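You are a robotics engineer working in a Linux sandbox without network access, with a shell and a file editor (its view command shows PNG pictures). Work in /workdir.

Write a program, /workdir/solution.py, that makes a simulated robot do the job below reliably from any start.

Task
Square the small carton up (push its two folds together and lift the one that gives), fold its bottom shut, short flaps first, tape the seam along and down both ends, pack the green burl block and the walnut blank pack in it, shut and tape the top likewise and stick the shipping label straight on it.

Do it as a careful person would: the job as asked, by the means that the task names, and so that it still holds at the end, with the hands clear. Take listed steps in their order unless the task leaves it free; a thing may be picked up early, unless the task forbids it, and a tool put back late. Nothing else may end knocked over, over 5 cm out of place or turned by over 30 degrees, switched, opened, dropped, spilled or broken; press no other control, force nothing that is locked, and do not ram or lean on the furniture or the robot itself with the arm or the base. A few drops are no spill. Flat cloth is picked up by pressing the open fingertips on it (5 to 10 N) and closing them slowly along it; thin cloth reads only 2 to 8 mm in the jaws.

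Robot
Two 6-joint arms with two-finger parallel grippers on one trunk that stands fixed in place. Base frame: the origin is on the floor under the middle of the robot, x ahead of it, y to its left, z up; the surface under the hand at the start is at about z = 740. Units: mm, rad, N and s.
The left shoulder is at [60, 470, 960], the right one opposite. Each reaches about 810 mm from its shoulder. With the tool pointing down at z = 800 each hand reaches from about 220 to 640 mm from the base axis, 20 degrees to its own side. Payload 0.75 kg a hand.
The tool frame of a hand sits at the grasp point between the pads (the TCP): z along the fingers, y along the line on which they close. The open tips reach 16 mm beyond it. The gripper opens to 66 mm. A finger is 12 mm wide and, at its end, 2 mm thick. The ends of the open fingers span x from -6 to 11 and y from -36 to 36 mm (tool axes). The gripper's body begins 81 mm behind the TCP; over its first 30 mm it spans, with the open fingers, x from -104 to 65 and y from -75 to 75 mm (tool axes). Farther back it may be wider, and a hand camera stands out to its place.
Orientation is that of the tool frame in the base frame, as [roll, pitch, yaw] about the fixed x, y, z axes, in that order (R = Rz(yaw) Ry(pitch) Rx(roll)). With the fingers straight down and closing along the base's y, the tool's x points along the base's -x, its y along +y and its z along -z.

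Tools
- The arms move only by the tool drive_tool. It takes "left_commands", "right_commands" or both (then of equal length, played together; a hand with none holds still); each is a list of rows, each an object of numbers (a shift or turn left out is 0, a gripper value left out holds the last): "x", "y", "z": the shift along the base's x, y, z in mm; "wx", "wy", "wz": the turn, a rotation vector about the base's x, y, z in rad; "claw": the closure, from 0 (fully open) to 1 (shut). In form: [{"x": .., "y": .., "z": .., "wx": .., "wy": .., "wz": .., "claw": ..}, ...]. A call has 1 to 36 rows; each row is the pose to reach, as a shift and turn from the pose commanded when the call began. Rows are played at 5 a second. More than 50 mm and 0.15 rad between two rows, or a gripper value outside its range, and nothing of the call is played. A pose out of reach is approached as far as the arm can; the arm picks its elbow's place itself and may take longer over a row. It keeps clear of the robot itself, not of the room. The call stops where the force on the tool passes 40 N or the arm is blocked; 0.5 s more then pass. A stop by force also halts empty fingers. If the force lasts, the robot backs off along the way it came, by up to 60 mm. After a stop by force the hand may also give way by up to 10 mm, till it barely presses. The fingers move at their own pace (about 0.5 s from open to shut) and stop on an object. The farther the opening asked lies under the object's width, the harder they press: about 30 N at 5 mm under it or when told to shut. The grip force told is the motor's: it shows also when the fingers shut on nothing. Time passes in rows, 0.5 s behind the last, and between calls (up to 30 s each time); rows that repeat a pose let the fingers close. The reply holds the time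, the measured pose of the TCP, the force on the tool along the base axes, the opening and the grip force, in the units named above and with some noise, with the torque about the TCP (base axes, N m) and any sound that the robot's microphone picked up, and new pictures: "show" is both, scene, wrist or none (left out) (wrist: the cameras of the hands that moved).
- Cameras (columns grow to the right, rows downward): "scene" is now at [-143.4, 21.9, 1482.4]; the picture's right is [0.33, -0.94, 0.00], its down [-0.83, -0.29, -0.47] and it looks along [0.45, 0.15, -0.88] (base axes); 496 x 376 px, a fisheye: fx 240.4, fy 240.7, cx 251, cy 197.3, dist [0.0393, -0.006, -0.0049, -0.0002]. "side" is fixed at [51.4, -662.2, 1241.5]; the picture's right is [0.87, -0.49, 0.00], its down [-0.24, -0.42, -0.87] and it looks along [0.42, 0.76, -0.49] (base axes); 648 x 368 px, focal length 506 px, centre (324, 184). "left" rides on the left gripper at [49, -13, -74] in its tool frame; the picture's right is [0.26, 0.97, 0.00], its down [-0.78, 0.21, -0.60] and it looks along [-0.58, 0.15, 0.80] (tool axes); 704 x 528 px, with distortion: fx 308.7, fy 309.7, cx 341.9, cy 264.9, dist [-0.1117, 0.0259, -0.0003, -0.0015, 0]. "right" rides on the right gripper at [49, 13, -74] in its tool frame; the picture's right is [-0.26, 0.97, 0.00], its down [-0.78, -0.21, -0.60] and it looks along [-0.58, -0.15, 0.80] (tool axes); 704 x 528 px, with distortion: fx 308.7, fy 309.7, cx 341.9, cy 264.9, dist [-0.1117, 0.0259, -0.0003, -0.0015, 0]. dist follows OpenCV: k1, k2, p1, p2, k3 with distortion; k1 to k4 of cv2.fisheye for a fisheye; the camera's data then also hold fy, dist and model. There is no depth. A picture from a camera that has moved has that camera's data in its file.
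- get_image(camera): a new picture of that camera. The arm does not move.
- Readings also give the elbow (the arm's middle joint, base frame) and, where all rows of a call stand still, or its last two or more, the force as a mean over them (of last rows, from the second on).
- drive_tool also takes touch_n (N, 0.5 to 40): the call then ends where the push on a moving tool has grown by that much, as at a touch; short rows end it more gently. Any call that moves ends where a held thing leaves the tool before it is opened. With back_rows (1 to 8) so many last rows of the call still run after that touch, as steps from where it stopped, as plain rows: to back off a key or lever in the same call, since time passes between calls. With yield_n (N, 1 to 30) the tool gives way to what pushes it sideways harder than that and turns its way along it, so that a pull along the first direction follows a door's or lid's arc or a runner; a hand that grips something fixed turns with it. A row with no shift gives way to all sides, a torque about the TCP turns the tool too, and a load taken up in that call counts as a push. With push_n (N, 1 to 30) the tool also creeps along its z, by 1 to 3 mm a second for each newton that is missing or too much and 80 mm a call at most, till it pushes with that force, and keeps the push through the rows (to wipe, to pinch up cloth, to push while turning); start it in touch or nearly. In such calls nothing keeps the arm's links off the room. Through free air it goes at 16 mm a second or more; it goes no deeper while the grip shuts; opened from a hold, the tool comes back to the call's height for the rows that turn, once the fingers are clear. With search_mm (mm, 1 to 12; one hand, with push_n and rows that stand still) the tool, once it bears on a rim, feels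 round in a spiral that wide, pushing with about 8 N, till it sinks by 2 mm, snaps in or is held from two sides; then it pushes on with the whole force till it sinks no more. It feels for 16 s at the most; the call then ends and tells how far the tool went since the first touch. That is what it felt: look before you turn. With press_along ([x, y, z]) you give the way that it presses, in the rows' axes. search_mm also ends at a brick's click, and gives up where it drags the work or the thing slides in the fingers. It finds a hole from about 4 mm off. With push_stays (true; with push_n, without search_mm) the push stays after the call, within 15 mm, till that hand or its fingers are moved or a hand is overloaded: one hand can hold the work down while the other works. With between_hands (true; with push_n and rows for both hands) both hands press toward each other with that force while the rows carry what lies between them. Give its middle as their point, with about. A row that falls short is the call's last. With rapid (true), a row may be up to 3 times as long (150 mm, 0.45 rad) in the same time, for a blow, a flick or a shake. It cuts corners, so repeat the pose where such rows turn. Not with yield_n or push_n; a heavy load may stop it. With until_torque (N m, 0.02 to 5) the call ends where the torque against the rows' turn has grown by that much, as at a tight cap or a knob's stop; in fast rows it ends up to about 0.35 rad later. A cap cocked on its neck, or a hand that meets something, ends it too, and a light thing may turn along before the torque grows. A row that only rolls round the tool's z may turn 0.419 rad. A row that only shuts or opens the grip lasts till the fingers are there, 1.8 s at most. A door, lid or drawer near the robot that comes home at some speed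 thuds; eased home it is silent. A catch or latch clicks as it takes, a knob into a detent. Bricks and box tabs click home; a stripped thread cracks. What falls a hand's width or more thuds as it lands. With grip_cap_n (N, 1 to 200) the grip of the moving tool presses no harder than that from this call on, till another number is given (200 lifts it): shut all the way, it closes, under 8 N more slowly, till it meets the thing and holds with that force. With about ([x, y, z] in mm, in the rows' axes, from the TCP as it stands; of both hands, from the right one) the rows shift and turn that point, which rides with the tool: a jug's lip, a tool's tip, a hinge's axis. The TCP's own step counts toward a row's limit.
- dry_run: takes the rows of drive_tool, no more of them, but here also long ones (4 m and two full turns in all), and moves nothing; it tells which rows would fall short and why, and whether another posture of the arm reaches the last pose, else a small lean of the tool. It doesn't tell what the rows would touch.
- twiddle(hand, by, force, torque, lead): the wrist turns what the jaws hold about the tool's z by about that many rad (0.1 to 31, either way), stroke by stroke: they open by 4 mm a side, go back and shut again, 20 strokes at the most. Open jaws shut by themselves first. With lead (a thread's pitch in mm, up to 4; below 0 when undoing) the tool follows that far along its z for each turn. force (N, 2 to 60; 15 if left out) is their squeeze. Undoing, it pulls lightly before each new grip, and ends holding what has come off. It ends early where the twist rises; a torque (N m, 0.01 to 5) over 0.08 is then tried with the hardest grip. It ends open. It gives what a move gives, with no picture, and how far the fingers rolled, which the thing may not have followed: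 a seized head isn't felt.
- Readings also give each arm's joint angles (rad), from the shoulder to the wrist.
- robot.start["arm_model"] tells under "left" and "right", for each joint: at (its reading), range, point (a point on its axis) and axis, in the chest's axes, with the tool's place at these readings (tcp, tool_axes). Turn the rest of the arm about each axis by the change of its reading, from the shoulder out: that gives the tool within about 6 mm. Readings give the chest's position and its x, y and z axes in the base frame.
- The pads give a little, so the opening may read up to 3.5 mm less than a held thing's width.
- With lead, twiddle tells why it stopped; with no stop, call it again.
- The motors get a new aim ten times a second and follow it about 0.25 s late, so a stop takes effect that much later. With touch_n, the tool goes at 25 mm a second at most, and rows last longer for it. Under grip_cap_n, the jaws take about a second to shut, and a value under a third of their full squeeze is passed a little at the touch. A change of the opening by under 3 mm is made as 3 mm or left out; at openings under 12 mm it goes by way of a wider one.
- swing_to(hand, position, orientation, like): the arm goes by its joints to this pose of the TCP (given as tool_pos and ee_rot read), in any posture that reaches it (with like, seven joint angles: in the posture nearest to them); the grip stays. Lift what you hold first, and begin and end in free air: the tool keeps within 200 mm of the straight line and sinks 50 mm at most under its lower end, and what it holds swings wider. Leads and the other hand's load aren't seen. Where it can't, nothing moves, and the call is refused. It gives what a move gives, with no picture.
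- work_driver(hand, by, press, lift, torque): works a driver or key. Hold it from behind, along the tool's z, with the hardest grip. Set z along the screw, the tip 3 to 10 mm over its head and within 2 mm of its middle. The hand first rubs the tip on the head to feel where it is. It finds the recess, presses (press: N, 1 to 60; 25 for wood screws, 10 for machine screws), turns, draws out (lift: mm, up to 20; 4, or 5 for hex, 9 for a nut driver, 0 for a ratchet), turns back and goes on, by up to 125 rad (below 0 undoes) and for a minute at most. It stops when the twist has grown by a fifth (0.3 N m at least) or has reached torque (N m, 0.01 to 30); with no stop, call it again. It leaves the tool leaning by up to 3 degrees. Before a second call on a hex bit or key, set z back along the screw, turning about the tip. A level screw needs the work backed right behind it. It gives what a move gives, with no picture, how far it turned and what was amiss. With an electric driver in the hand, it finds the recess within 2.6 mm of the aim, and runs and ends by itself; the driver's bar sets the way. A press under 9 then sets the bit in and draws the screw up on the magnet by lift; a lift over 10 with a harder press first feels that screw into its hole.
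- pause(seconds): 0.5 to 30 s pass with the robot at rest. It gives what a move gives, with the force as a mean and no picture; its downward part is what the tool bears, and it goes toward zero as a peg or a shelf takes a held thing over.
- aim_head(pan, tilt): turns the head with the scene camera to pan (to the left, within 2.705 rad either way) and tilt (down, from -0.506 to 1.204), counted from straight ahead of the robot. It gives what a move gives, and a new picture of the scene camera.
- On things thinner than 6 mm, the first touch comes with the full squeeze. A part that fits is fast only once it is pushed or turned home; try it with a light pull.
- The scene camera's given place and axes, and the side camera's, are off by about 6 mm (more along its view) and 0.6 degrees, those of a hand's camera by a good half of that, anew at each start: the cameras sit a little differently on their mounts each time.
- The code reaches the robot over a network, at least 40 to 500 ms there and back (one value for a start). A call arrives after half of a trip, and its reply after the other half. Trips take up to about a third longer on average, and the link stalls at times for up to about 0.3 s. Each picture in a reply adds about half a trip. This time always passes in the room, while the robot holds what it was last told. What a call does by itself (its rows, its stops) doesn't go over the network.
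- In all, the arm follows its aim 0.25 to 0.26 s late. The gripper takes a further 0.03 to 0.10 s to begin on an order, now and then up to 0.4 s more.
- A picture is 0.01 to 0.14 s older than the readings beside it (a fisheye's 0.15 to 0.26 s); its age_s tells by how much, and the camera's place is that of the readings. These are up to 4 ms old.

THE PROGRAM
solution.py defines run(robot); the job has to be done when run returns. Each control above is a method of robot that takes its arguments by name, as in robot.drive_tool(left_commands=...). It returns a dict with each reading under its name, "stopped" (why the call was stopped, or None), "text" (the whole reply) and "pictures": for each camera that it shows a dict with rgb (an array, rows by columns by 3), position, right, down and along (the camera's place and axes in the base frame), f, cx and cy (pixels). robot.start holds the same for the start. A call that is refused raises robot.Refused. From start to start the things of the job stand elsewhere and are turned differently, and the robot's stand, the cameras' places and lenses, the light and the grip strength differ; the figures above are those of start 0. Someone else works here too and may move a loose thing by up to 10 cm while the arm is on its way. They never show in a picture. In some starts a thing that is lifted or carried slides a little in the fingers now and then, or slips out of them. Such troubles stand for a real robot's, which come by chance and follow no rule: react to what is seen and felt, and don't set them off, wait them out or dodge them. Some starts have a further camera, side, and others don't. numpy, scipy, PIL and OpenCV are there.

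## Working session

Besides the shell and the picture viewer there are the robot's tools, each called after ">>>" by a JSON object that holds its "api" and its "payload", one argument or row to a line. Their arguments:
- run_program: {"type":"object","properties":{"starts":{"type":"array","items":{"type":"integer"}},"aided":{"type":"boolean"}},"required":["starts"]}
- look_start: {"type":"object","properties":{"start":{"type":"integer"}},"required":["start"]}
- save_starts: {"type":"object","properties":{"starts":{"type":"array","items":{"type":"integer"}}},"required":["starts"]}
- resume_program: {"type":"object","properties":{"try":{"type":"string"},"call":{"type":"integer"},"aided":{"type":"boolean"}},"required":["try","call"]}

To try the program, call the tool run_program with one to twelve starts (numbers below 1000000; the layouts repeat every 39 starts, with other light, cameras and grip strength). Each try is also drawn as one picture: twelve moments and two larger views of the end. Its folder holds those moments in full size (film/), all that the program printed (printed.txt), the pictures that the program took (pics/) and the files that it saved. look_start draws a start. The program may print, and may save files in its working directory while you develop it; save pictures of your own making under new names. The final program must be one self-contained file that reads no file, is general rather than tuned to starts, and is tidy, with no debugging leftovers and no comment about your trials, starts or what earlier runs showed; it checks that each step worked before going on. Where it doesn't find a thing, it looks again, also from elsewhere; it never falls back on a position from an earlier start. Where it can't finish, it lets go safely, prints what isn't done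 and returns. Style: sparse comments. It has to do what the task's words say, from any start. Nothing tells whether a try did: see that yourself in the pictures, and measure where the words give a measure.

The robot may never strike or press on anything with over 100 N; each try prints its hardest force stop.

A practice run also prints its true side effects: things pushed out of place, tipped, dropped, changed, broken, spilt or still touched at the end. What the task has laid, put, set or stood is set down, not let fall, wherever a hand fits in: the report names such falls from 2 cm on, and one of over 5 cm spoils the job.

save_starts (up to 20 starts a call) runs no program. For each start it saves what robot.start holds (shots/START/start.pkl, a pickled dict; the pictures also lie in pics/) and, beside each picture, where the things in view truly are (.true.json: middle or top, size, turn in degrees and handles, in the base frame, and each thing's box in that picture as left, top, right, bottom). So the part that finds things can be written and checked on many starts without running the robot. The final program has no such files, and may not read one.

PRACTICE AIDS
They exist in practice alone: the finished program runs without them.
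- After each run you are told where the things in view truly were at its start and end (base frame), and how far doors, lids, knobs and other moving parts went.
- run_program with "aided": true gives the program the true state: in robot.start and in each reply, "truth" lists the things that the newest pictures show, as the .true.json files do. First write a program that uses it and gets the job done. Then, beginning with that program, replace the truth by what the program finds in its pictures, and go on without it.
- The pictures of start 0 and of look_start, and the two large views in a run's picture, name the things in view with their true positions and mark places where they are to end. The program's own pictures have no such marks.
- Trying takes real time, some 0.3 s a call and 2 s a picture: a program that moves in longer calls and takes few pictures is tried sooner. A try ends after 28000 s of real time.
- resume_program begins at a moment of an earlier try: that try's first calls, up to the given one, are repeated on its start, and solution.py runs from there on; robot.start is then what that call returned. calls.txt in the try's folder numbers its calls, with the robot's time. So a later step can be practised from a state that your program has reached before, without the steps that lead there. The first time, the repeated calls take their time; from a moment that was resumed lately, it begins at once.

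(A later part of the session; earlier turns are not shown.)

```bash
cd /workdir && cat src/e_moves.py
```

```text
def tilted(side, tilt, turn=0):
    """Fingers leaning in from the arm's own side. Turn 0 closes along y, 90 has the camera outside, -90 inside."""
    s = SIGN[side]
    return rot(X, s * tilt) @ rot(Z, s * turn) @ DOWN


def leaning(toward, tilt, camera=-X):
    """Tool axes with the wrist leaning by tilt toward a level direction."""
    return aim(-(Z * math.cos(math.radians(tilt)) + unit(toward) * math.sin(math.radians(tilt))), camera)


def tip(p, R, offset=(0, 0, 16)):
    return pose(np.asarray(p, float) - R @ np.asarray(offset, float), R)


def clearance(path, boxes, parts=HULL[HULL[:, 2] < -70]):
    """How far these parts of the hand (its body, if none are named) stay from the boxes."""
    p = np.array([apply(T, parts[:, :3]) for T in path])
    p = np.linspace(p[:-1], p[1:], 9)
    return min(((outside(p, *box) - parts[:, 3]).min() for box in boxes), default=99.0)


def best(choices, score, enough=0.2):
    """The first choice that scores well enough, or else the least bad one."""
    tried = []
    for choice in choices:
        tried.append((score(choice), choice))
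        if tried[-1][0] >= enough:
            break
    return max(tried, key=lambda t: t[0])[1]


def comfort(paths, boxes=()):
    """How well hands can follow their paths; below zero, they strain or graze something."""
    return min(min(e + 9 * min(e, 0), clearance(path, boxes) / 60) for side, path in paths.items() for e in ease(side, path)[:1])


def easiest(side, paths, boxes=()):
    return best(paths, lambda path: comfort({side: path}, boxes))


def rest(rig, *arms):
    rig.travel({a: pose((245, -490 * SIGN[a.side], 1115), DOWN) for a in arms or (rig.left, rig.right)})


def approach(rig, paths, opening):
    paths = {a: paths[a.side] for a in (rig.left, rig.right)}
    rig.travel({a: posture(a.side, *p) for a, p in paths.items()}, {a: opening for a in paths})
    return paths


def check_grip(arm, low, high, what):
    if not low < arm.opening < high:
        arm.carry()
        raise Failed(f"{what} isn't in the hand")


GAZES = {"left": ((25, 90), (35, 45), (30, 0), (45, -45), (62, -90)), "right": ((15, 90), (20, 0), (45, 0), (45, -90), (70, -90))}


def gazes(side, p, boxes):
    """Poses, with the wrist bent in many ways, in which a hand's camera looks at the point p."""
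    home = unit((shoulder(side) - p) * (1, 1, 0))
    aims = [p + back * home + up * Z for up in (0, 35) for back in (0, 40, 80)]
    paths = [easiest(side, ([tip(q, tilted(side, *angles), (-62, 0, 237))] * 2 for q in aims), boxes) for angles in GAZES[side]]
    return [path[0] for path in paths if comfort({side: path}, boxes) > 0]


ON_FLAT = [(x, y, 9) for x in (0, -35, 35, -70, -100) for y in (65, 90, 35)], ((0, -170, 12), (-40, -170, 12))
ON_SHUT = ((-60, 45, CARD), (0, 55, CARD)), ((60, -45, CARD), (0, -55, CARD))


def drag_paths(C, D, places, boxes, over):
    way = [shifted(C, over * Z), shifted(C, 12 * Z)] + [blend(C, D, s) for s in np.linspace(0, 1, 6)]

    def choices(side, points, tilts):
        home = (shoulder(side) - way[4][:3, 3]) * (1, 1, 0)
        for tilt, place, turn, s in product(tilts, points, (0, -15, 15, 30), (1, -1)):
            toward = rot(Z, turn) @ home
            yield [tip(apply(W, place), leaning(toward, tilt, s * toward)) for W in way]

    return {"left": easiest("left", choices("left", places[0], (28, 36, 43)), boxes), "right": easiest("right", choices("right", places[1], (20, 32)), boxes)}


def press_along(rig, paths, over=60):
    rig.drive({a: p[1:2] for a, p in paths.items()}, dict.fromkeys(paths, 14))
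    shifts = rig.seat({a: p[2] for a, p in paths.items()}, -9 * Z)
    pull = unit(sum(p[-1] - p[2] for p in paths.values())[:3, 3] + 1e-6) * 4 - 9 * Z
    rig.drive({a: [shifted(T, d) for T in paths[a][3:]] for a, d in zip(paths, shifts)}, efforts={a: pull for a in paths}, speed=80)
    rig.drive({a: a.away(0, (over - 30) * Z, over * Z) for a in paths})


def drag(rig, C, D, places, boxes, over=60):
    """Slide the carton from the pose C toward D under the fingertips of both hands; returns where it should then be."""
    plans = ((W, drag_paths(C, W, places, boxes, over)) for W in (D, blend(C, D, 0.5)))
    D, paths = best(plans, lambda plan: comfort(plan[1], boxes), 0.03)
    press_along(rig, approach(rig, paths, 14), over)
    rest(rig)
    return D


def fold_at(deg):
    """The right fold in the flat carton's frame when the walls stand at deg, and the way from it to the left fold."""
    a = math.radians(deg)
    p = vec(0, -LONG / 2 - SHORT * math.cos(a), CARD + SHORT * math.sin(a))
    return p, unit(vec(0, LONG / 2, CARD) - p)


def left_stop(C, y, z, tilt=49, side=1):
    return C @ tip((0, y, z), tilted("left", tilt, 90 * side), (-3.5 * side, 0, 16))


def crack_open(rig, C, height):
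    """Push the folds together and lift the right one. It gives only if it is pushed a little above the table."""
    L, R = rig.left, rig.right
    ey, edges = C[:3, 1], {L: vec(3.5, 0, 16), R: vec(-3.5, 0, 16)}

    def left(y, z):
        return left_stop(C, y, z, 26, -1)

    def right(y, z, angle=0):
        return C @ tip((0, y, z), tilted("right", 17 * (1 - angle / 55), 90), edges[R])

    def places():
        return [apply(inv(C), apply(a.read, edges[a])) for a in (L, R)]

    rig.travel({L: left(124, 70), R: right(-277, 70)}, {L: 13, R: 13})
    rig.drive({L: [left(124, 14)], R: [right(-277, 14)]})
    for a in (L, R):
        rig.go(a, shifted(a.goal, -28 * Z), touch_n=4)
    l, r = places()
    level = right(-274, r[2] + height)
    rig.drive({L: [L.goal], R: [level]}, efforts={L: -12 * Z})
    for push in (12, 24):
        rig.go(R, shifted(R.goal, push * ey), speed=30)
        rig.trim(R, level[2, 3])
    (_, l[1], _), r = places()
    stop = left(*l[1:])
    angles, forces = (2, 5.5, 5.5, 8, 14, 22, 32, 42, 50), (14, 14, 33, 33, 28, 22, 20, 18, 18)
    arc = [right(*(r + fold_at(t)[0] - fold_at(2)[0])[1:], max(t - 6, 0)) for t in angles]
    rig.drive({L: [stop] * 9, R: arc}, speed=35,
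              efforts={L: [-f * ey - 14 * Z for f in forces], R: [f * C[:3, :3] @ fold_at(t)[1] for t, f in zip(angles, forces)]})
    snap(rig, 'arc')
    rig.drive({L: [stop] * 3, R: arc[6:3:-1]}, speed=80, efforts={L: [-f * ey - 10 * Z for f in (10, 6, 3)], R: [f * ey for f in (10, 6, 0)]})
    rig.drive({L: [shifted(stop, 15 * ey + 10 * Z), left(150, 70)], R: [shifted(arc[4], -35 * ey), shifted(arc[4], 60 * Z - 55 * ey)]})
    rest(rig)


def fork(C, deg, width=40, back=0):
    """The right hand with a finger on either side of the raised fold."""
    tilt = np.interp(deg, (95, 140), (40, 22))
    t, a = math.radians(tilt), math.radians(max(deg, 90 - tilt))
    upper = fold_at(deg)[0] + vec(0, width * (math.cos(t) + math.sin(t) / math.tan(a)) - 3, CARD)
    return C @ tip(upper, tilted("right", tilt), (0, width / 2, 16 + back))


def raise_walls(rig, C, angle):
    """Push the raised fold up against the left hand's stop, then pin the carton down and take that hand away."""
    L, R = rig.left, rig.right
    ey, angle = C[:3, 1], max(angle - 4, 10)
    rig.travel({L: left_stop(C, 140, 70), R: shifted(fork(C, angle, back=60), -20 * ey)}, {L: 40, R: 40})
    rig.go(L, left_stop(C, 126, 18))
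    rig.go(L, shifted(L.goal, -28 * Z), touch_n=4)
    rig.drive({L: [L.goal], R: [shifted(fork(C, angle, back=angle / 10), -20 * ey)]}, efforts={L: -12 * Z}, speed=60)
    C, stop = shifted(C, 10 * ey + 5 * Z), L.goal
    angles = angle + (97 - angle) * vec(0, 0.07, 0.18, 0.38, 0.6, 0.8, 1)
    forces = [6, 12, 13, 14, 14, 13, 12]
    rig.drive({L: [stop] * 7, R: [fork(C, t) for t in angles]}, speed=70,
              efforts={L: [-0.6 * f * ey - 12 * Z for f in forces], R: [f * C[:3, :3] @ fold_at(t)[1] for t, f in zip(angles, forces)]})
    snap(rig, 'raised')
    for _ in range(7):
        rig.go(R, fork(C, 99), effort=4 * ey - 20 * Z, speed=50)
        if R.force[2] > 22:
            break
        C = shifted(C, -2.5 * Z)
    snap(rig, 'pinned')
    rig.go(L, *L.away(0, 10 * ey + 12 * Z, 40 * ey + 75 * Z, 190 * ey + 170 * Z))
    snap(rig, 'alone')
    if R.force[2] < 8:
        raise Failed("the carton slid away")
    return C


def overbend(rig, C, seconds):
    """The creases spring back, so the walls are pressed over as far as they go."""
    R, ey = rig.right, C[:3, 1]
    rig.drive({R: [fork(C, t) for t in (107, 116, 125)]}, efforts={R: [4 * ey - f * Z for f in (18, 14, 10)]}, speed=60)
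    for angle in np.arange(127.5, 153, 2.5):
        rig.go(R, fork(C, angle), effort=R.effort)
        if R.force[2] > 18:
            break
    rig.call("pause", seconds=seconds)
    snap(rig, 'over %d' % angle)
    rig.go(R, *[fork(C, t) for t in np.linspace(angle, 80, 6)[1:]], fork(C, 80, back=60), speed=80)


def tumble_paths(start, end, width, top, angles, tilts, aside=0):
    """Both hands' ways, and the directions that they squeeze in."""
    way = [(blend(start, end, s) @ pose(R=rot(Y, np.interp(s, (0, 1), angles))), np.interp(s, (0, 1), tilts)) for s in np.linspace(0, 1, 9)]
    way = way[:1] + [(shifted(W, (top - W[2, 3]) * Z), t) for W, t in way] + [(shifted(way[-1][0], -3 * Z), tilts[1])]
    paths = {a: [W @ tip((aside, -s * width / 2, 0), tilted(a, t, 90)) for W, t in way] for a, s in SIGN.items()}
    inward = {a: np.array([s * W[:3, 1] for W, t in way]) for a, s in SIGN.items()}
    return {a: [shifted(p[0], -d * inward[a][0] + up * Z) for d, up in ((28, 85), (20, 10))] + p for a, p in paths.items()}, inward


def tumble(rig, *plan, squeeze=16):
    """Squeeze the carton between both hands and tip it over about y.

    It goes between two level frames, near which the fingertips hold it; at an angle of 0 the hands lie flat."""
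    L, R = rig.left, rig.right
    paths, inward = tumble_paths(*plan)
    paths, inward = approach(rig, paths, 50), {a: inward[a.side] for a in (L, R)}
    rig.drive({a: p[1:2] for a, p in paths.items()})
    rig.drive({a: p[2:3] for a, p in paths.items()}, speed=50)
    rig.drive({a: p[2:3] for a, p in paths.items()}, efforts={a: squeeze * f[0] for a, f in inward.items()})
    state(rig, 'squeezed')
    efforts = {a: squeeze * inward[a] + lift * Z for a, lift in ((L, 5), (R, 1))}
    rig.drive({a: p[3:4] for a, p in paths.items()}, efforts={a: f[1] for a, f in efforts.items()}, speed=120)
    snap(rig, 'up')
    if gap(L.read, R.read)[0] < gap(L.goal, R.goal)[0] - 12:
        raise Failed("the carton slipped")
    rig.drive({a: p[4:-1] for a, p in paths.items()}, efforts={a: f[2:-1] for a, f in efforts.items()}, speed=120)
    snap(rig, 'turned')
    rig.drive({a: p[-1:] for a, p in paths.items()}, efforts={a: squeeze * f[-1] for a, f in inward.items()}, speed=50)
    rig.drive({a: a.away(0, -25 * f[-1] + 8 * Z, -70 * f[-1] + 130 * Z) for a, f in inward.items()})


def on_flap(B, out, deg, r, off=0.0):
    """A point on the outer face of the flap that looks out along this axis of the rim B, when it is folded in by deg."""
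    b = math.radians(deg)
    hinge = out * SHORT / 2 if out[1] else out * LONG / 2 - Z * CARD
    up, face = Z * math.cos(b) - out * math.sin(b), out * math.cos(b) + Z * math.sin(b)
    return apply(B, hinge + up * r + face * CARD + out * off)


def sliding(A, B):
    return [shifted(blend(A, B, s), 14 * Z) for s in np.linspace(0, 1, 7)] + [B]


def flap_grip(stations, angle):
    """The right hand's path for taking the long flap on the -y side and leading the rim through these frames."""
    hinge = pose((0, -SHORT / 2 - CARD / 2, 0), rot(X, -angle))
    way = stations[:1] + [W for A, B in zip(stations, stations[1:]) for W in sliding(A, B)]
    grips = [hinge @ pose(52 * Z, rot(Z, turn) @ DOWN @ rot(Y, slant)) for slant in (0, -20, 20) for turn in (0, 180)]
    return easiest("right", ([way[0] @ G @ pose(-60 * Z)] + [W @ G for W in way] + [way[-1] @ G @ pose(-60 * Z)] for G in grips))


def take_flap(rig, stations, angle):
    """Returns the tool's pose in the frame of the rim."""
    R, path = rig.right, flap_grip(stations, angle)
    rig.travel({R: posture("right", *path)}, {R: 60})
    rig.go(R, path[1], speed=100)
    rig.go(R, opening=0, hold=6, grip_cap_n=20)
    state(rig, 'flap')
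    check_grip(R, 0.8, 12, "the flap")
    return inv(stations[0]) @ path[1]


def slide(rig, G, B):
    R = rig.right
    rig.go(R, *[W @ G for W in sliding(R.goal @ inv(G), B)], speed=100)
    check_grip(R, 0.8, 12, "the flap")


def release_flap(rig):
    R = rig.right
    rig.go(R, opening=50, hold=3)
    rig.go(R, R.goal @ pose(-65 * Z))


def flap_paths(B, left, steps, width, pad=1, slants=(0, 15, -15, 28, -28), shift=0):
    """Both hands' ways for pushing two opposite flaps with the outer (1) or the inner (-1) finger's pad.

    A step holds the flap's angle, the radius of the touch, a distance off the flap and the tool's tilt."""
    paths = {}
    for side, out in (("left", left), ("right", -left)):
        way, choices = B[:3, :3] @ out, []
        camera = np.cross(Z, way)
        camera *= np.sign(camera @ (shoulder(side) - B[:3, 3]))
        for slant in slants:
            for c in (camera, -camera):
                axes = [leaning(way, step[3], c) @ rot(Y, -slant) for step in steps]
                finger = vec(0, np.sign(axes[0][:, 1] @ way) * pad * width / 2, 16)
                choices.append([tip(on_flap(B, out, *step[:3]) - c * shift, A, finger) for step, A in zip(steps, axes)])
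        paths[side] = easiest(side, choices)
    return paths


def spread_paths(B):
    steps = [(0, 115, -16, 25), (0, 56, -16, 25)] + [(5 - t, 56, 0, 25 + t / 10) for t in (10, 30, 55, 80)] + [(-30, 58, 0, 28), (-15, 125, 0, 25)]
    return flap_paths(B, Y, steps, 44, -1)


def short_paths(B):
    steps = ((0, 94, 17, 24), (0, 56, 17, 24), (0, 56, 0, 24), (25, 56, 0, 24), (50, 54, 0, 24), (75, 50, 0, 24),
             (100, 46, 0, 24), (125, 48, 0, 18), (145, 50, 0, 12), (160, 50, 0, 10), (125, 48, 0, 18), (95, 48, 0, 24), (20, 70, 0, 24), (-10, 95, 0, 24))
    return flap_paths(B, -X, steps, 36, slants=(10, 15), shift=9)


def long_paths(B, flare):
    steps = [(-flare, 110, 15, 28), (-flare, 56, 15, 28)] + [(t, 56, 0, 28) for t in np.linspace(-flare, 0, 3)]
    return flap_paths(B, Y, steps + [(25, 56, 0, 30), (50, 52, 0, 36), (72, 46, 0, 42), (92, 40, 0, 44)], 30)


def spread_flaps(rig, B):
    paths = approach(rig, spread_paths(B), 44)
    rig.drive({a: p[1:-2] for a, p in paths.items()}, speed=80, hold=5)
    rig.drive({a: p[-2:] for a, p in paths.items()})


def fold_short_flaps(rig, B, seconds):
    """The flaps are held far down inside until their creases have set."""
    paths = approach(rig, short_paths(B), 36)
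    rig.drive({a: p[1:5] for a, p in paths.items()}, speed=80)
    outward = {a: SIGN[a.side] * B[:3, 0] for a in paths}
    rig.drive({a: p[5:10] for a, p in paths.items()}, speed=80,
              efforts={a: [7 * (math.sin(t) * d - math.cos(t) * Z) for t in np.radians([0, 10, 35, 55, 70])] for a, d in outward.items()})
    rig.call("pause", seconds=seconds)
    snap(rig, 'short140')
    rig.drive({a: p[10:] for a, p in paths.items()})


def fold_long_flaps(rig, B, flare):
    paths = approach(rig, long_paths(B, flare), 30)
    rig.drive({a: p[1:-1] for a, p in paths.items()}, speed=80)
    rig.seat({a: p[-1] for a, p in paths.items()}, -12 * Z)
    snap(rig, 'long90')


def straddling(B):
    toward = B[:3, :3] @ rot(Z, -20) @ -X
    axes = leaning(toward, 28, toward)
    finger = vec(0, 35 * np.sign(axes[:, 1] @ B[:3, 1]), 16)
    steps = ((30, 50, 40), (35, 50, 5), (55, 47, 0), (75, 44, 0), (90, 42, 0))
    return [tip(on_flap(B, Y, *step) - 56 * B[:3, 0], axes, finger) for step in steps]


def straddle(rig, B):
    """Hold both long flaps down with the left hand; the right one lets go."""
    L, R, way = rig.left, rig.right, straddling(B)
    rig.go(L, *L.away(0, 35 * Z + 20 * B[:3, 1], 85 * Z + 25 * B[:3, 1]))
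    rig.travel({L: posture("left", *way)}, {L: 66})
    rig.go(L, *way[1:-1], speed=60)
    rig.seat({L: way[-1]}, -16 * Z)
    rig.go(R, *R.away(0, 30 * Z, 90 * Z - 110 * B[:3, 1]))


def block_grip(lean=28, along=-30):
    """The hand leans along the block, which it takes off its middle so that the camera fits into the carton."""
    return pose((along, 0, 24), leaning(X, lean, X))


def at_block(A, boxes, holds=((28, -30), (19, -30))):
    grips = (A @ placed(0, 0, 0, turn) @ block_grip(*hold) for hold in holds for turn in (0, 180))
    paths = ([G @ pose(-125 * Z), G, shifted(G, 110 * Z - 20 * X)] for G in grips)
    return best(paths, lambda path: min(comfort({"left": path}, boxes), 0.2 + clearance(path, boxes, HULL) / 60))


def draw_block(rig, path, shift):
    L = rig.left
    rig.go(L, path[1], speed=80)
    rig.go(L, opening=0, hold=4, grip_cap_n=200)
    check_grip(L, 17, 50, "the block")
    rig.go(L, *(shifted(path[1], d) for d in (6 * Z, shift + 6 * Z, shift)), speed=60)
    rig.go(L, opening=62, hold=2)
    rig.go(L, shifted(path[0], shift))


def packing(B, floor):
    """The way over the left flap and down into the middle of the carton, with the block across the seam."""
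    G = pose(vec(*B[:2, 3], floor), B[:3, :3] @ rot(Z, 90)) @ block_grip()
    top, left = (B[2, 3] + FLAP + 15 - floor) * Z, B[:3, 1]
    return [shifted(G, d) for d in (top + 120 * left, top + 15 * left, top - 60 * Z, 15 * Z, -2 * Z)]


def take_block(rig, path):
    L = rig.left
    rig.go(L, path[1], speed=80)
    rig.go(L, opening=0, hold=4, grip_cap_n=200)
    check_grip(L, 17, 50, "the block")
    L.carry(1.5, balls=[(*apply(inv(block_grip()), (x, 0, 15)), 28) for x in (-45, 0, 45)])
    rig.go(L, path[2])
    hsnap(rig, 'lifted')
    check_grip(L, 17, 50, "the block")


def put_block(rig, path):
    L = rig.left
    rig.travel({L: posture("left", *path)})
    check_grip(L, 17, 50, "the block")
    rig.go(L, *path[1:-1], speed=85)
    rig.go(L, path[-1], speed=40)
    state(rig, 'down')
    if (L.read - L.goal)[2, 3] > 26:
        raise Failed("the block is caught on something")
    L.carry()
    rig.go(L, opening=62, hold=2)
    rig.go(L, *path[-2::-1])


GUN_BALLS = np.array([(39, 8, 29, 60), (125, -38, 29, 36), (-135, -17, 29, 20), (-95, -17, 29, 20), (-40, -12, 29, 35)], float)
GUN_GRIP = pose((-38, -17, 33), rot(Y, -45) @ rot(Z, 180) @ DOWN)


def upright(A):
    return abs(A[2, 2]) < 0.5


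def turnings(A, B):
    """Ways of sliding the gun from A to B by its handle."""
    turn, root = heading(B) - heading(A), -40 if A[2, 2] > 0.5 else -90
    for lean, roll, by in product((0, -35, 30), (0, 180), (turn, turn - math.copysign(360, turn))):
        a, b = (pose(apply(T, (root - 20 * (lean > 0), -17, 29)) + 4 * Z, rot(Z, heading(T)) @ rot(Y, lean) @ rot(Z, roll) @ DOWN) for T in (A, B))
        way = [pose(a[:3, 3] + s * (b - a)[:3, 3] + 5 * Z, rot(Z, s * by) @ a[:3, :3]) for s in np.linspace(0, 1, 7)]
        yield [shifted(a, 95 * Z), a, *way, b, shifted(b, 80 * Z)]


def rollings(A, B):
    """Ways of sliding a fallen gun into the open and of rolling it over there: from its wrong side up, or from upright down."""
    rest = inv(placed(*apply(A, 29 * Z)[:2], TABLE, heading(A))) @ A
    edge, angle = np.sign(rest[1, 2]) * vec(-29, 48) if upright(A) else (-62, 80)
    for yaw in (-30, 150, 0, 180, 30, -150):
        W = placed(B[0, 3] - 40, -490, TABLE, yaw) @ pose(60 * X)
        for *way, b, _ in turnings(A, W @ rest):
            roll = [W @ pose(edge * Y, rot(X, deg)) @ pose(-edge * Y) @ inv(W) @ b for deg in np.linspace(0, angle, 8)]
            yield [*way, *roll, roll[-1] @ pose(-70 * Z)]


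def pullings(A, B):
    """Ways of drawing a gun whose handle is out of reach toward B under the fingertips. An upright one is drawn sideways and tips over."""
    top = apply(A, ROLL) + (54 - 29 * abs(A[2, 2])) * Z
    home, step = ((p - top) * (1, 1, 0) for p in (shoulder("right"), B[:3, 3]))
    step = 120 * A[:3, 2] * np.sign(A[:3, 2] @ step - 130) if upright(A) else step * min(1, 160 / np.linalg.norm(step))
    for tilt, turn in product((15, 28, 38, 45), (0, 180, 90, -90)):
        axes = leaning(home, tilt, rot(Z, turn) @ home)
        yield [tip(top + d, axes) for d in (70 * Z, 14 * Z, 0, step)]


def gun_move(A, B, boxes, by_handle):
    """What to do next with a gun at A that is to lie at B, and the hand's path for it."""
    if upright(A):
        boxes = boxes + [(A @ pose(ROLL), vec(48, 48, 29)), (A @ pose((115, -43, 29)), vec(38, 18, 29))]
    way = easiest("right", (turnings if A[2, 2] > 0.5 else rollings)(A, B), boxes)
    return (turn_gun, way) if by_handle and comfort({"right": way}, boxes) > 0 else (pull_gun, easiest("right", pullings(A, B), boxes))


def pull_gun(rig, way):
    press_along(rig, {rig.right: way})


def turn_gun(rig, way):
    R = rig.right
    rig.go(R, way[1], speed=80)
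    rig.go(R, opening=0, hold=4, grip_cap_n=200)
    check_grip(R, 15, 42, "the tape gun")
    rig.go(R, *way[2:-1], effort=2 * Z, speed=120)
    rig.go(R, opening=60, hold=2)
    rig.go(R, way[-1])


def raising(A, G=GUN_GRIP):
    """The hand's way from the lying gun to the hanging one. The nose stays on the table while it would else sink in the jaws."""
    nose, way = apply(A, (150, -17, 0)), []
    for deg in np.linspace(0, 90, 10):
        W = pose(nose, rot(A[:3, 1], deg)) @ pose(-nose) @ A @ G
        way.append(shifted(W, ((A @ G)[:3, 3] - W[:3, 3]) * (0.7, 0.7, 0) + Z * max(deg - 55, 0) * 1.5))
    return [shifted(way[0], 80 * Z), *way, shifted(way[-1], 70 * Z)]


def parking(view, A, C):
    """A place on the bare table for the gun that now lies at A, clear of the work on the carton at C."""
    bare = ((like(view.image, WOOD, 0.12) > 0.4) & (view.hidden == 0)).astype(np.float32)
    rim = np.vstack([ring(ball[:2], ball[3] + 12) for ball in GUN_BALLS])
    right = min(C[1, 3] - 275, -385)
    zones = [(placed(C[0, 3], 0, TABLE, 0), vec(135, -right, 99)), (C, vec(45, 320, 99))]

    def score(B):
        p = on(B, rim)
        own = outside(p, A @ pose((20, -10, 0)), vec(190, 110, 99)) < 0
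        taken = np.mean(np.where(own, 0, 1 - view.sample(bare, view.project(p[None]))[0]))
        room = min(0.2 - 3 * taken, *(0.2 + outside(p, *zone).min() / 200 for zone in zones), 0.2 + (p[:, 0].min() - C[0, 3] + 110) / 200)
        return room if room < 0 else min(room, ease("right", raising(B))[0], ease("right", next(turnings(A, B)))[0])

    spots = [(x, y, yaw) for x in range(390, 601, 30) for y in range(-690, -419, 30) for yaw in range(-155, -94, 15)]
    spots.sort(key=lambda s: np.linalg.norm((vec(*s) - (450, -560, -125)) * (1, 1, 3)))
    return best((placed(x, y, TABLE, yaw) for x, y, yaw in spots), score, 0.17)


def hold_gun(arm, G):
    arm.carry(5, *apply(inv(G), [(20, 0, 29), ROLLER]), np.column_stack([apply(inv(G), GUN_BALLS[:, :3]), GUN_BALLS[:, 3]]))


def take_gun(rig, way):
    R = rig.right
    rig.go(R, way[1], opening=58, speed=80)
    rig.go(R, opening=0, hold=4, grip_cap_n=200)
    check_grip(R, 15, 32, "the tape gun")
    R.carry(3)
    rig.go(R, *way[2:8], speed=100)
    hold_gun(R, GUN_GRIP)
    rig.go(R, *way[8:])
    check_grip(R, 15, 32, "the tape gun")


def put_gun(rig, A, G):
    R, way = rig.right, raising(A, G)
    rig.travel({R: way[-1]})
    rig.go(R, *way[-2:7:-1])
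    R.carry(3)
    rig.go(R, *way[7:0:-1], speed=100)
    R.carry()
    rig.go(R, shifted(way[1], -2 * Z))
    rig.go(R, opening=50, hold=2)
    rig.go(R, way[0])


def gun_at(B, x, z, lean, y=0.0):
    """The gun's pose with its roller at x, y, z over the shut carton and its handle leaning toward the far end."""
    axes = rot(Y, lean) @ np.column_stack([-Z, X, -Y])
    return B @ pose(vec(x, y, z + CARD) - axes @ ROLLER, axes)


def taping(B, G=GUN_GRIP):
    return [gun_at(B, *p) @ G for p in ((110, 40, 10), (150, 15, 12), (152, -55, 12), (0, 12, 10), (-130, 8, -60), (-126, -58, -60), (-170, -45, -20))]


def press_roller(rig, way, force):
    """Bring the roller against a wall. The wrist's torque tells its load better than the arm's force does."""
    R, total, effort = rig.right, np.zeros(3), NO_FORCE
    lever = np.cross(R.goal[:3, :3] @ R.points[1], -way)
    free = R.moment
    for _ in range(14):
        load = (R.moment - free) @ lever / (lever @ lever)
        note('     load %.1f at %.1f' % (load, total @ way))
        if effort.any() and abs(load - force) < 0.5:
            break
        if load > 1.6 and not effort.any():
            step, effort = -load / 0.35, way * force
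        else:
            step = np.clip((force - load) / 0.35, -6, 6) if effort.any() else 5
        total += step * way
        rig.go(R, shifted(R.goal, step * way), effort=effort, speed=30)
    else:
        raise Failed("the roller didn't meet the carton")
    return total


def tape_seam(rig, B, G, sight):
    """Roll up the far wall, along the seam and down the near wall, and cut. Returns the rips heard on these three stretches.

    G is the tool's pose on the gun; sight tells where the gun is seen, if it is."""
    L, R = rig.left, rig.right
    ex, ey = B[:3, 0], B[:3, 1]
    rips = []

    def at(x, z, lean):
        return gun_at(B, x, z, lean) @ G

    def correct():
        nonlocal G
        T = sight(R.goal @ inv(G))
        G = G if T is None else inv(T) @ R.goal

    def seat(x, z, lean, effort):
        nonlocal G
        rig.seat({R: at(x, z, lean)}, effort, short=1)
        G = inv(gun_at(B, x, z, lean)) @ R.goal

    def count():
        rips.append(sum("rip" in s for s in rig.sounds))
        rig.sounds.clear()

    rig.go(R, at(146, 18, 12), at(150, -20, 12), at(148, -58, 12), at(138, -58, 12), speed=100)
    wall = 138 + press_roller(rig, -ex, 5.2) @ ex
    gsnap(rig, 'pressed')
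    rig.sounds.clear()
    rig.go(R, at(wall, -22, 12), effort=R.effort, speed=30)
    correct()
    rig.drive({R: [at(wall, -4, 12), at(wall - 2, 14, 12), at(wall - 9, 28, 12)]}, efforts={R: [-5.2 * ex, -4 * ex, -2 * ex]}, speed=30)
    gsnap(rig, 'edge')
    count()
    correct()
    rig.go(R, at(min(wall - 9, 102), 26, 12), effort=R.effort)
    seat(97, 12, 10, -7 * Z)
    gsnap(rig, 'on top')
    rig.go(R, at(10, 12, 10), effort=-7 * Z - 2 * ex, speed=50)
    correct()
    seat(5, 12, 10, -7 * Z)
    gsnap(rig, 'half')
    side = tip(apply(B, (0, 58, CARD)), tilted("left", 42, -90))
    rig.go(L, *L.away(0, 25 * Z + 10 * Y - 15 * ex))
    rig.go(L, shifted(side, 40 * Z + 25 * Y - 50 * ex), shifted(side, 15 * Z), opening=40, speed=100)
    rig.seat({L: side}, -14 * Z)
    rig.go(R, at(-80, 12, 6), effort=-7 * Z - 2 * ex, speed=50)
    seat(-85, 12, 5, -7 * Z)
    count()
    gsnap(rig, 'near end')
    rig.drive({R: [at(-97, 12, -4), at(-108, 12, -26), at(-122, 10, -50), at(-136, 4, -60)]}, speed=30,
              efforts={R: [-7 * Z - 2 * ex] * 2 + [-4 * Z - 2 * ex, -2 * Z]})
    rig.go(R, at(-132, -12, -60), speed=30)
    seat(-126, -12, -60, 7.5 * ex)
    gsnap(rig, 'seated')
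    rig.sounds.clear()
    rig.go(R, at(-126, -60, -60), effort=R.effort, speed=25)
    count()
    gsnap(rig, 'near wall')
    rig.go(R, at(-127, -56, -42), at(-135, -46, -24), effort=R.effort, speed=30, spin=0.4)
    rig.go(R, at(-168, -40, -20), speed=40)
    rig.go(R, at(-180, 45, -20), gun_at(B, -150, 70, 0, -120) @ G)
    rig.go(L, *L.away(0, 40 * Z, 110 * ey + 110 * Z))
    return rips


def behind(B):
    """A pose in which the right hand's camera looks back at the carton's far end."""
    poses = (B @ pose((110, 0, 0), rot(Z, turn)) @ pose((45, 0, 70), rot(Z, 180) @ DOWN) for turn in (-25, -45, 0, -60))
    return best(poses, lambda T: ease("right", [T])[0])


PINCH = vec(-40, 0, 0)


def label_paths(A, P, feeder, carton):
    """The left hand's comfort, and its ways for drawing the label off the feeder at A and for laying it down at P, free end first."""
    def ways(turn, pitch):
        # The hand turns within the plane of its pads, or else they would twist the label.
        G = tip(PINCH, rot(Y, pitch) @ rot(Z, turn) @ aim(X, Y))
        back, reach = unit(G[:3, 2] * (-1, -1, 0)), LABEL[0] / 2 - PINCH[0]
        take = [A @ shifted(G, d) for d in (70 * back + 50 * Z, 35 * back + 14 * Z, 5 * Z, 25 * Z - 15 * X, 75 * Z - 50 * X, 130 * Z - 70 * X)]
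        lay = [P @ shifted(G, reach * ((1 - math.cos(a)) * X + math.sin(a) * Z) + up * Z)
               for a, up in zip(np.radians(pitch * vec(1, 1, 0.66, 0.33, 0)), (60, 8, 2, 2, 2))]
        lay += [P @ shifted(G, d) for d in (9 * Z + 4 * back, 12 * Z + 45 * back, 70 * Z + 70 * back)]
        return min(clearance(take, [carton], HULL) / 100, *(comfort({"left": path}, [*feeder, carton]) for path in (take, lay))), take, lay

    return best((ways(turn, pitch) for pitch in (32, 40, 48) for turn in (0, 15, -15, -30)), lambda ways: ways[0], 0.12)


def take_label(rig, path):
    L = rig.left
    rig.travel({L: posture("left", *path)}, {L: 42})
    rig.go(L, *path[1:3], speed=60)
    lsnap(rig, 'at label')
    rig.go(L, opening=0, hold=5, grip_cap_n=200)
    lsnap(rig, 'pinched')
    rig.go(L, *path[3:], speed=60)
    L.carry(0.01, balls=[(0, 0, z, 40) for z in (50, 90)])
    lsnap(rig, 'lifted')


def thumb(P, x, z=0.0):
    """The right hand's fingertips side by side on the label."""
    toward = P[:3, :3] @ rot(Z, -35) @ X
    return tip(apply(P, (x, 0, z)), aim(-Z * 0.97 + toward * -0.26, -P[:3, 0]))


def lay_label(rig, path, P):
    L, R = rig.left, rig.right
    rig.travel({L: posture("left", *path)})
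    lsnap(rig, 'over')
    rig.go(L, *path[1:5], speed=40)
    lsnap(rig, 'laid')
    L.carry()
    rig.travel({R: thumb(P, 42, 70)}, {R: 44})
    rig.go(R, thumb(P, 42, 16))
    rig.seat({R: thumb(P, 42)}, -10 * Z)
    lsnap(rig, 'pinned')
    rig.go(L, path[5], opening=14, hold=3)
    rig.go(L, path[6], speed=40)
    rig.go(L, path[7])
    lsnap(rig, 'let go')
    rest(rig, L)


def press_label(rig, P):
    R = rig.right
    for x in (14, -14, -44):
        rig.go(R, R.goal, shifted(R.goal, 16 * Z), thumb(P, x, 16))
        rig.seat({R: thumb(P, x)}, -10 * Z, short=3)
    rig.go(R, *R.away(0, 60 * Z))
```

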